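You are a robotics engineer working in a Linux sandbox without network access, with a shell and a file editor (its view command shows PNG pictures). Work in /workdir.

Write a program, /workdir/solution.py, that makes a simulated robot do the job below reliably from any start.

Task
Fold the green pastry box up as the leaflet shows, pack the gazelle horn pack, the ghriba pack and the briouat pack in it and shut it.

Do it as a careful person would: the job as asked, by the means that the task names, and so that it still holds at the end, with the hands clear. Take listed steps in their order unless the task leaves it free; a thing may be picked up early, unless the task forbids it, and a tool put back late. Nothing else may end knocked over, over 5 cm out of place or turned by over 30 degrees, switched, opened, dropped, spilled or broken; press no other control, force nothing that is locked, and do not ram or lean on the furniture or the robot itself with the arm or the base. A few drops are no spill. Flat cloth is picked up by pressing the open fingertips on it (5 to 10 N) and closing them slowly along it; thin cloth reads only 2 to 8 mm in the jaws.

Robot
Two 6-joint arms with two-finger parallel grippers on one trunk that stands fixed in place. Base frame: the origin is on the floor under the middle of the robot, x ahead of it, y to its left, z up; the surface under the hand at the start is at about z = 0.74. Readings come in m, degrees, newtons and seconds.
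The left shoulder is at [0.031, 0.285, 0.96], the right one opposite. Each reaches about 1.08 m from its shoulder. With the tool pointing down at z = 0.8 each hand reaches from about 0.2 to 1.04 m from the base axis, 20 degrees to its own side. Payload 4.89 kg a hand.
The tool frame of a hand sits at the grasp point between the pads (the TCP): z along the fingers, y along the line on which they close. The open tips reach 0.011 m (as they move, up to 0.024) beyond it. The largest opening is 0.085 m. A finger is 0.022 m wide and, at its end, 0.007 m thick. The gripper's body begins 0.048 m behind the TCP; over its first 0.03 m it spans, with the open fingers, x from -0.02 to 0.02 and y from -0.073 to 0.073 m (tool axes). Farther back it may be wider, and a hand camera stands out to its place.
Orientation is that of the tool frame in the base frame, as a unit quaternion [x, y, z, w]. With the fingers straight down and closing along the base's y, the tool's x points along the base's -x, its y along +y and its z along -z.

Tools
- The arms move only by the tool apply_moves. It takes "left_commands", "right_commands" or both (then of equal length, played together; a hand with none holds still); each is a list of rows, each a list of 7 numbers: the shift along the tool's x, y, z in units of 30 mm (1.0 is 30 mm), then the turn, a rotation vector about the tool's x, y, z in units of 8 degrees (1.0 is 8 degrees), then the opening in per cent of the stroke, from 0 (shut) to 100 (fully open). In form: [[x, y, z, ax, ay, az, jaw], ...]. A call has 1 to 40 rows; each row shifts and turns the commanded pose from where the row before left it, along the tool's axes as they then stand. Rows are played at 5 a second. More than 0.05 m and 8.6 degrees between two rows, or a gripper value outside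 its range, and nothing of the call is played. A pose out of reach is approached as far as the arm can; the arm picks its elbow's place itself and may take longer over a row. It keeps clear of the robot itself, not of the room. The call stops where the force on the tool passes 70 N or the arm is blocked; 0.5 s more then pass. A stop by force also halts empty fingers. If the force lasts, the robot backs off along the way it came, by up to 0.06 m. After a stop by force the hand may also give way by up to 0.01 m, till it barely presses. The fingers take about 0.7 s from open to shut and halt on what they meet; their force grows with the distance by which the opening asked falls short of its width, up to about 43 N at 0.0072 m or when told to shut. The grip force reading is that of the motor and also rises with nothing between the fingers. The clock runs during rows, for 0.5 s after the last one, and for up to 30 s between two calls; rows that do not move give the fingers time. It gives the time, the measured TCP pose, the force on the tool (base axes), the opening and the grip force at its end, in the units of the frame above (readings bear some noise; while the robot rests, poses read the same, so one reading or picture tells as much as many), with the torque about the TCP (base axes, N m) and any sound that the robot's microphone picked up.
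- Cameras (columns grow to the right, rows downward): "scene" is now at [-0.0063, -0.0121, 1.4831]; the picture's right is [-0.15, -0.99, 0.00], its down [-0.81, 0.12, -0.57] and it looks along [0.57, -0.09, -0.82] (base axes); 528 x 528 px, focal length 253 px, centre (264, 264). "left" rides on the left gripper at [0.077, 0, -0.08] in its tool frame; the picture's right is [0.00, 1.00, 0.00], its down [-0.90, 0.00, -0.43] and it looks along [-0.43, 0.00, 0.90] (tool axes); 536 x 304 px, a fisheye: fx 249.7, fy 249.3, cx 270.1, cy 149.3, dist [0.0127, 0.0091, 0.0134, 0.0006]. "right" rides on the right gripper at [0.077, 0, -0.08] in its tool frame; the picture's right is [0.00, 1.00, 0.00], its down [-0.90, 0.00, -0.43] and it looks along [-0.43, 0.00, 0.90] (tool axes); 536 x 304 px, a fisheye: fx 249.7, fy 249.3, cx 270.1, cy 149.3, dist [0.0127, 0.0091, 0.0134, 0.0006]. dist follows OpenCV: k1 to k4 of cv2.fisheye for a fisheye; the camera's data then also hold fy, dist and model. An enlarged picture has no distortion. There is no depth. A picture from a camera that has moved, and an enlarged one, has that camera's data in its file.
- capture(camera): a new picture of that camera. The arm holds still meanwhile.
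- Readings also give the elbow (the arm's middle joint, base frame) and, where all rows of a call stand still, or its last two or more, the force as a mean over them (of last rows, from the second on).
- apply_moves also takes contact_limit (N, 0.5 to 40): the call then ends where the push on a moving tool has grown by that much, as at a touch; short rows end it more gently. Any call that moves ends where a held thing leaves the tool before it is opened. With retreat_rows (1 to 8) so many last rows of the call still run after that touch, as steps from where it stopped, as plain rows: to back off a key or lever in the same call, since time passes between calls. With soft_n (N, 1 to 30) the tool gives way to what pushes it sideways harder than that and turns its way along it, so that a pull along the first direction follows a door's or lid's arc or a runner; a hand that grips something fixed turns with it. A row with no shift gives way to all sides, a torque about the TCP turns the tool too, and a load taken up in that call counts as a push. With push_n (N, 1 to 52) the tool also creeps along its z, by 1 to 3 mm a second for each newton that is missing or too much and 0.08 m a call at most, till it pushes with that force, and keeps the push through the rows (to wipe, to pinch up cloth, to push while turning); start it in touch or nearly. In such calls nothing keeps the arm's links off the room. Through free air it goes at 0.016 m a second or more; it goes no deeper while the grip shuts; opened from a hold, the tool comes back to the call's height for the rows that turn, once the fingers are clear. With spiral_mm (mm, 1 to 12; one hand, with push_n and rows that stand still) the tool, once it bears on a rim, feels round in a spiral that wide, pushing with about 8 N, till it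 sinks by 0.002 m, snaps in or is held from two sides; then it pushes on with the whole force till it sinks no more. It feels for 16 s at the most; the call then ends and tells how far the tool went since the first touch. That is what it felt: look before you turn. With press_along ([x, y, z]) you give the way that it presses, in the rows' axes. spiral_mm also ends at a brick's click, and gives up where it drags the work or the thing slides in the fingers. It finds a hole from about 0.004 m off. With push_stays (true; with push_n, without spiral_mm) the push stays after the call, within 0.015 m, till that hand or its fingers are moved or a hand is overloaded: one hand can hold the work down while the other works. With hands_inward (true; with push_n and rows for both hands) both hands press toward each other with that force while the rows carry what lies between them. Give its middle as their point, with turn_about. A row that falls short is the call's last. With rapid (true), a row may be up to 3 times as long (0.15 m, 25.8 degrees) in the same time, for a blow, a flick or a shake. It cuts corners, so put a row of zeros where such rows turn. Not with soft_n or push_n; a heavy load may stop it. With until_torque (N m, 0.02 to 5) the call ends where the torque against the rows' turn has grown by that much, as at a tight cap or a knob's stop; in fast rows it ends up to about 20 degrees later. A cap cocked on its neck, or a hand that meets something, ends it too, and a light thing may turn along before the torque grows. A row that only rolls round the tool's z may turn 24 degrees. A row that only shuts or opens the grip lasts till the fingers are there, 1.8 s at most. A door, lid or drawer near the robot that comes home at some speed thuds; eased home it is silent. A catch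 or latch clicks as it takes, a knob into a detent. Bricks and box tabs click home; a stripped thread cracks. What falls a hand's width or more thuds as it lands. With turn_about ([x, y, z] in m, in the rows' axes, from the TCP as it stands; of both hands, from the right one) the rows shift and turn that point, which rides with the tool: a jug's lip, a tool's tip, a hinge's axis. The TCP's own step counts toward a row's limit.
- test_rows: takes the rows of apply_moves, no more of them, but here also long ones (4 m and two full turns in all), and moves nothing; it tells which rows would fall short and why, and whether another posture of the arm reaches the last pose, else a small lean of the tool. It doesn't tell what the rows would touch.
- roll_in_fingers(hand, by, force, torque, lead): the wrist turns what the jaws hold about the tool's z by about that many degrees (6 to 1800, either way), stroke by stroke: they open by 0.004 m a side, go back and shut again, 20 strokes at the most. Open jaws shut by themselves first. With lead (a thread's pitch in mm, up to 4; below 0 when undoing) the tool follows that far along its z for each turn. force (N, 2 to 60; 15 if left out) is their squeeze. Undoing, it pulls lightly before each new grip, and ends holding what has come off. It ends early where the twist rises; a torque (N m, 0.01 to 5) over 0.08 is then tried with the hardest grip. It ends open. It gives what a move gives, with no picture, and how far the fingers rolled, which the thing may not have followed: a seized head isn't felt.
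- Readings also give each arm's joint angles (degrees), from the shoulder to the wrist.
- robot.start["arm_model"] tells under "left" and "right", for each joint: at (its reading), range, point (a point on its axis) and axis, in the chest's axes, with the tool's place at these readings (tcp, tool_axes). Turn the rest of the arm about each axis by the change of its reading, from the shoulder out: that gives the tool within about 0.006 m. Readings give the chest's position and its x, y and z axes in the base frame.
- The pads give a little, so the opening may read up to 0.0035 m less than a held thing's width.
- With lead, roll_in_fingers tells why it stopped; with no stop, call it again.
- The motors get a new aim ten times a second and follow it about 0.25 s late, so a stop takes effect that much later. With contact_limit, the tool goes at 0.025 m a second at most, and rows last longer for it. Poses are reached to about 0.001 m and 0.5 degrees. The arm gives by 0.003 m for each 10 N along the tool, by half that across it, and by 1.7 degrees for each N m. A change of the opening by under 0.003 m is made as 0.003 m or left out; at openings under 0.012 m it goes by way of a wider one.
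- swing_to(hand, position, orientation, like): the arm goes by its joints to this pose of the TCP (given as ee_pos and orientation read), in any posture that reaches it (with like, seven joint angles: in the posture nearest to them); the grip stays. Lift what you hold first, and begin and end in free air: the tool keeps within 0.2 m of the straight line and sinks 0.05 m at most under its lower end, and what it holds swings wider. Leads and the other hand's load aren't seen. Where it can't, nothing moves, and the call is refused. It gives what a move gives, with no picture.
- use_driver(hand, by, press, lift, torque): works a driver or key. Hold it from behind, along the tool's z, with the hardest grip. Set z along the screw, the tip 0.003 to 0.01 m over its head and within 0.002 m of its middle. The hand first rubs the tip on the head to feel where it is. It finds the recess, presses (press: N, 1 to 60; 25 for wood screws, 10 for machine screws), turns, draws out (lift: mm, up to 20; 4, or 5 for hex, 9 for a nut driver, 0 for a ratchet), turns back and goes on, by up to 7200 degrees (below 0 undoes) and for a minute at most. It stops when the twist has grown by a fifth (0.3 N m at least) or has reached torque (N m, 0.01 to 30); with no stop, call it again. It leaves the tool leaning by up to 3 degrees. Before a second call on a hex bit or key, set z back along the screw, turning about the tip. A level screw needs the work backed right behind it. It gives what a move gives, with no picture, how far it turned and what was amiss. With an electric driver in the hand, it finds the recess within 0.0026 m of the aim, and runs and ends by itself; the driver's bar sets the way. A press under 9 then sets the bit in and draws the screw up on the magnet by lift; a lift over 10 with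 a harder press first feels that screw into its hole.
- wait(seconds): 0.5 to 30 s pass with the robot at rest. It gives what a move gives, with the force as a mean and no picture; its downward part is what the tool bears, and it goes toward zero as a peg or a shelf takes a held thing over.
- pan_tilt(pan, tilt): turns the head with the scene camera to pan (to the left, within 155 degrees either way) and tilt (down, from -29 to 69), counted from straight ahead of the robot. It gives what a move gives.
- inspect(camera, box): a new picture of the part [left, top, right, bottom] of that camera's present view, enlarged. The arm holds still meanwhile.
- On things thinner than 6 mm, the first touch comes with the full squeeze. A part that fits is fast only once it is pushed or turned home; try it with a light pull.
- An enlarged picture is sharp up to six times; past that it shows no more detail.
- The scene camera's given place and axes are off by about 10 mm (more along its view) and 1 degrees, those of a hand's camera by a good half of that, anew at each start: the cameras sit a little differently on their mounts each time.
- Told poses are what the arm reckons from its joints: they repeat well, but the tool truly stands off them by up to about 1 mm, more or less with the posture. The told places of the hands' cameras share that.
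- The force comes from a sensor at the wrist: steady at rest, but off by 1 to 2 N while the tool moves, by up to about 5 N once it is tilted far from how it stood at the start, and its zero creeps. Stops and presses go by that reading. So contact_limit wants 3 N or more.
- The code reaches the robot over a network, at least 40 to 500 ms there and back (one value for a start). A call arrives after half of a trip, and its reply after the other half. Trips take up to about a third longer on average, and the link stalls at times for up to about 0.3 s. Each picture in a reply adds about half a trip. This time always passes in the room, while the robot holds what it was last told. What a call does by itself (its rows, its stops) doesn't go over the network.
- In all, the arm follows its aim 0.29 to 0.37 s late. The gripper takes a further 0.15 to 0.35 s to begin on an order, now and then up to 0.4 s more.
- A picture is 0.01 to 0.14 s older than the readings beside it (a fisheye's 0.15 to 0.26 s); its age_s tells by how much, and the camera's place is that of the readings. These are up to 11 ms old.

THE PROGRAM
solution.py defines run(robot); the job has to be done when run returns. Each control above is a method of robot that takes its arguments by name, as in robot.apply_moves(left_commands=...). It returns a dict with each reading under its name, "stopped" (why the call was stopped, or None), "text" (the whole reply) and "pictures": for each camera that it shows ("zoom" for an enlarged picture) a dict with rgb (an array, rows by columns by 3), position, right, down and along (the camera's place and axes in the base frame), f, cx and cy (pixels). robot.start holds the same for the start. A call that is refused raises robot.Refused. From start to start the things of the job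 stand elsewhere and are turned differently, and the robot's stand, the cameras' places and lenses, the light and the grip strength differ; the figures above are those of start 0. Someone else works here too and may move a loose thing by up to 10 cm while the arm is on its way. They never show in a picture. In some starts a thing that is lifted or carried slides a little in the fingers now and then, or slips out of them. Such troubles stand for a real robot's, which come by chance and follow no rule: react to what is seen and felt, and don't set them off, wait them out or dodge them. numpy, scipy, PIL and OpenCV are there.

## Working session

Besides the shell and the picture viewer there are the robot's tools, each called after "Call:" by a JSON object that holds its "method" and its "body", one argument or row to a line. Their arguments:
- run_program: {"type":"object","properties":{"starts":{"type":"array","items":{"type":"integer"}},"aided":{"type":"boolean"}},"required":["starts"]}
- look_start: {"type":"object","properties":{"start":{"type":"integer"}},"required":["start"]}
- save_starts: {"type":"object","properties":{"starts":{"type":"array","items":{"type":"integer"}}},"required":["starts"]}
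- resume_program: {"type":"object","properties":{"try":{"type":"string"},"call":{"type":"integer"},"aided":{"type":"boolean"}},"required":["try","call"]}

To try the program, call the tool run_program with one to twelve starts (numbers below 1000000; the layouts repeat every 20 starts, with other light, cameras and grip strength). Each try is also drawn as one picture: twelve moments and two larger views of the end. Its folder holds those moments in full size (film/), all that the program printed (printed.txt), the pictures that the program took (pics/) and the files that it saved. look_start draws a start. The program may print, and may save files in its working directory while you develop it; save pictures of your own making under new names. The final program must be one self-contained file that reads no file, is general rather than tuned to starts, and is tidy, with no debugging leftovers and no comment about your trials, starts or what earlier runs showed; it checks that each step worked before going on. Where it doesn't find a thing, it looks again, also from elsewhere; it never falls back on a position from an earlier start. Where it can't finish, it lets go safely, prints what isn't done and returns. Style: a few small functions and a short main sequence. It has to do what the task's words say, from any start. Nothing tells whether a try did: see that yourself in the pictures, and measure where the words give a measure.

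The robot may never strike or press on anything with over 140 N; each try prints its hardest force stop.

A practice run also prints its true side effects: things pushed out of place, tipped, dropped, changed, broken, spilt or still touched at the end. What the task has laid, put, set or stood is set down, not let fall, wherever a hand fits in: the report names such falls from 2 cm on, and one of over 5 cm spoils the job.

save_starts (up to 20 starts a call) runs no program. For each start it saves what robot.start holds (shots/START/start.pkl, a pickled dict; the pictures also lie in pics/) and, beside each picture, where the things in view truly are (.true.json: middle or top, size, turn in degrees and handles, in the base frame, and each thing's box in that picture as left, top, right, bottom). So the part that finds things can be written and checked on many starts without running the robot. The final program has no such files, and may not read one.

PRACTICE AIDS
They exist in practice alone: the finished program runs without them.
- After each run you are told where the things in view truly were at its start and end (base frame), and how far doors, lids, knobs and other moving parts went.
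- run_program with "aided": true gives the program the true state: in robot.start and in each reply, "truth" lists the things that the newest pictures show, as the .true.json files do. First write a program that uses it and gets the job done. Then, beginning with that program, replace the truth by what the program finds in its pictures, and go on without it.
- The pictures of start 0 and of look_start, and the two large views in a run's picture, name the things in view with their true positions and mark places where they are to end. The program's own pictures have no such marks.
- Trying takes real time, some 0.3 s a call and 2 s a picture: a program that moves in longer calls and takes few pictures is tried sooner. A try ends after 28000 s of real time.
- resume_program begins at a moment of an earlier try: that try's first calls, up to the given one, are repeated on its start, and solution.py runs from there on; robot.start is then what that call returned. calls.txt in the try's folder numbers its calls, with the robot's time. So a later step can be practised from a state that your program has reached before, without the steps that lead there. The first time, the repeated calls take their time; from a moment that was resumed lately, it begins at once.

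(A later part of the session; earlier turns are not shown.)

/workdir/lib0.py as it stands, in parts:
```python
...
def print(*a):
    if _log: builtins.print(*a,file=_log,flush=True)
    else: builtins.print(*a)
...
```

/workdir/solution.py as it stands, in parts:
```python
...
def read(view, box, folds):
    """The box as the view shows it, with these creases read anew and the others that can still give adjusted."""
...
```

```bash
cd /workdir && cmp solution.py sol_080.py && echo same && python3 -c "import ast,sys;ast.parse(open('solution.py').read());print('parses')" && wc -l solution.py && grep -n -E "open\(|truth|\.save|imwrite|pickle|np\.load" solution.py; grep -n -i -E "start [0-9]|trial|earlier run|debug" solution.py; tail -60 solution.py
```

```text
same
parses
1430 solution.py
467:    def evidence(trial):
468:        edges = Edges(view, trial, 1)
    def pushing(fold):
        return by_finger(box, on_lid_top(fold, 34), -1, np.interp(fold, (71, 78, 88), (32, 15, -5)), CRADLE + 1)
    if box['flap'] < 85:
        tuck_in(job)
    else:
        back_up(job)
        job.approach('right', pushing(73).moved(30 * UP), OVER_LID)
    swing(job, map(pushing, span(73, 88, 2)), 4)
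    arms.press('right', -UP, 8, 10)
    arms.wait(20)
    arms.withdraw('right', 60 * UP)
    arms.go('left', backstop(box, 0, 108).moved(30 * UP), brushing=True)


# ---- The job, in the leaflet's order ----

def fold_walls(job):
    job.stations = stations_on(job.table)
    make_room(job)
    job.look()
    job.fold('raising the front wall', ['front'], 81, raise_front)
    job.fold('raising the back wall', ['back'], 80, raise_back)
    job.stations.pop(0)


def fold_sides(job):
    for s, side in SIDES.items():
        job.fold(f'folding in the {side} ears', [('back ear', s), ('front ear', s)], 75, fold_ears, s)
    for s, side in SIDES.items():
        job.fold(f'rolling the {side} wall over', [('outer', s)], 83, roll_side, s)


def fold_lid_edges(job):
    for s, side in SIDES.items():
        job.fold(f'folding the {side} wing', [('wing', s)], 85, fold_wing, s)
    job.fold('folding the flap', ['flap'], 25, fold_flap)


def fill(job):
    for kind in SLOTS:
        job.step(f'packing the {kind}', lambda: job.count_packed() > len(job.packed) + .5, pack_in, kind)
        job.packed.append(kind)


def close(job):
    job.fold('shutting the lid', ['lid'], 86, shut_lid, tries=3)


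def run(robot):
    job = Job(robot)
    stages = [survey, fold_walls, fold_sides, fold_lid_edges, fill, close]
    try:
        while stages:
            stages[0](job)
            stages.pop(0)
        print('The box is folded, packed and shut.')
    except (Unfinished, Trouble, robot.Refused) as reason:
        print(f'Stopped: {reason}. Not done:', ', '.join(stage.__name__.replace('_', ' ') for stage in stages))
        with contextlib.suppress(Trouble, robot.Refused):
            job.arms.retreat()
```

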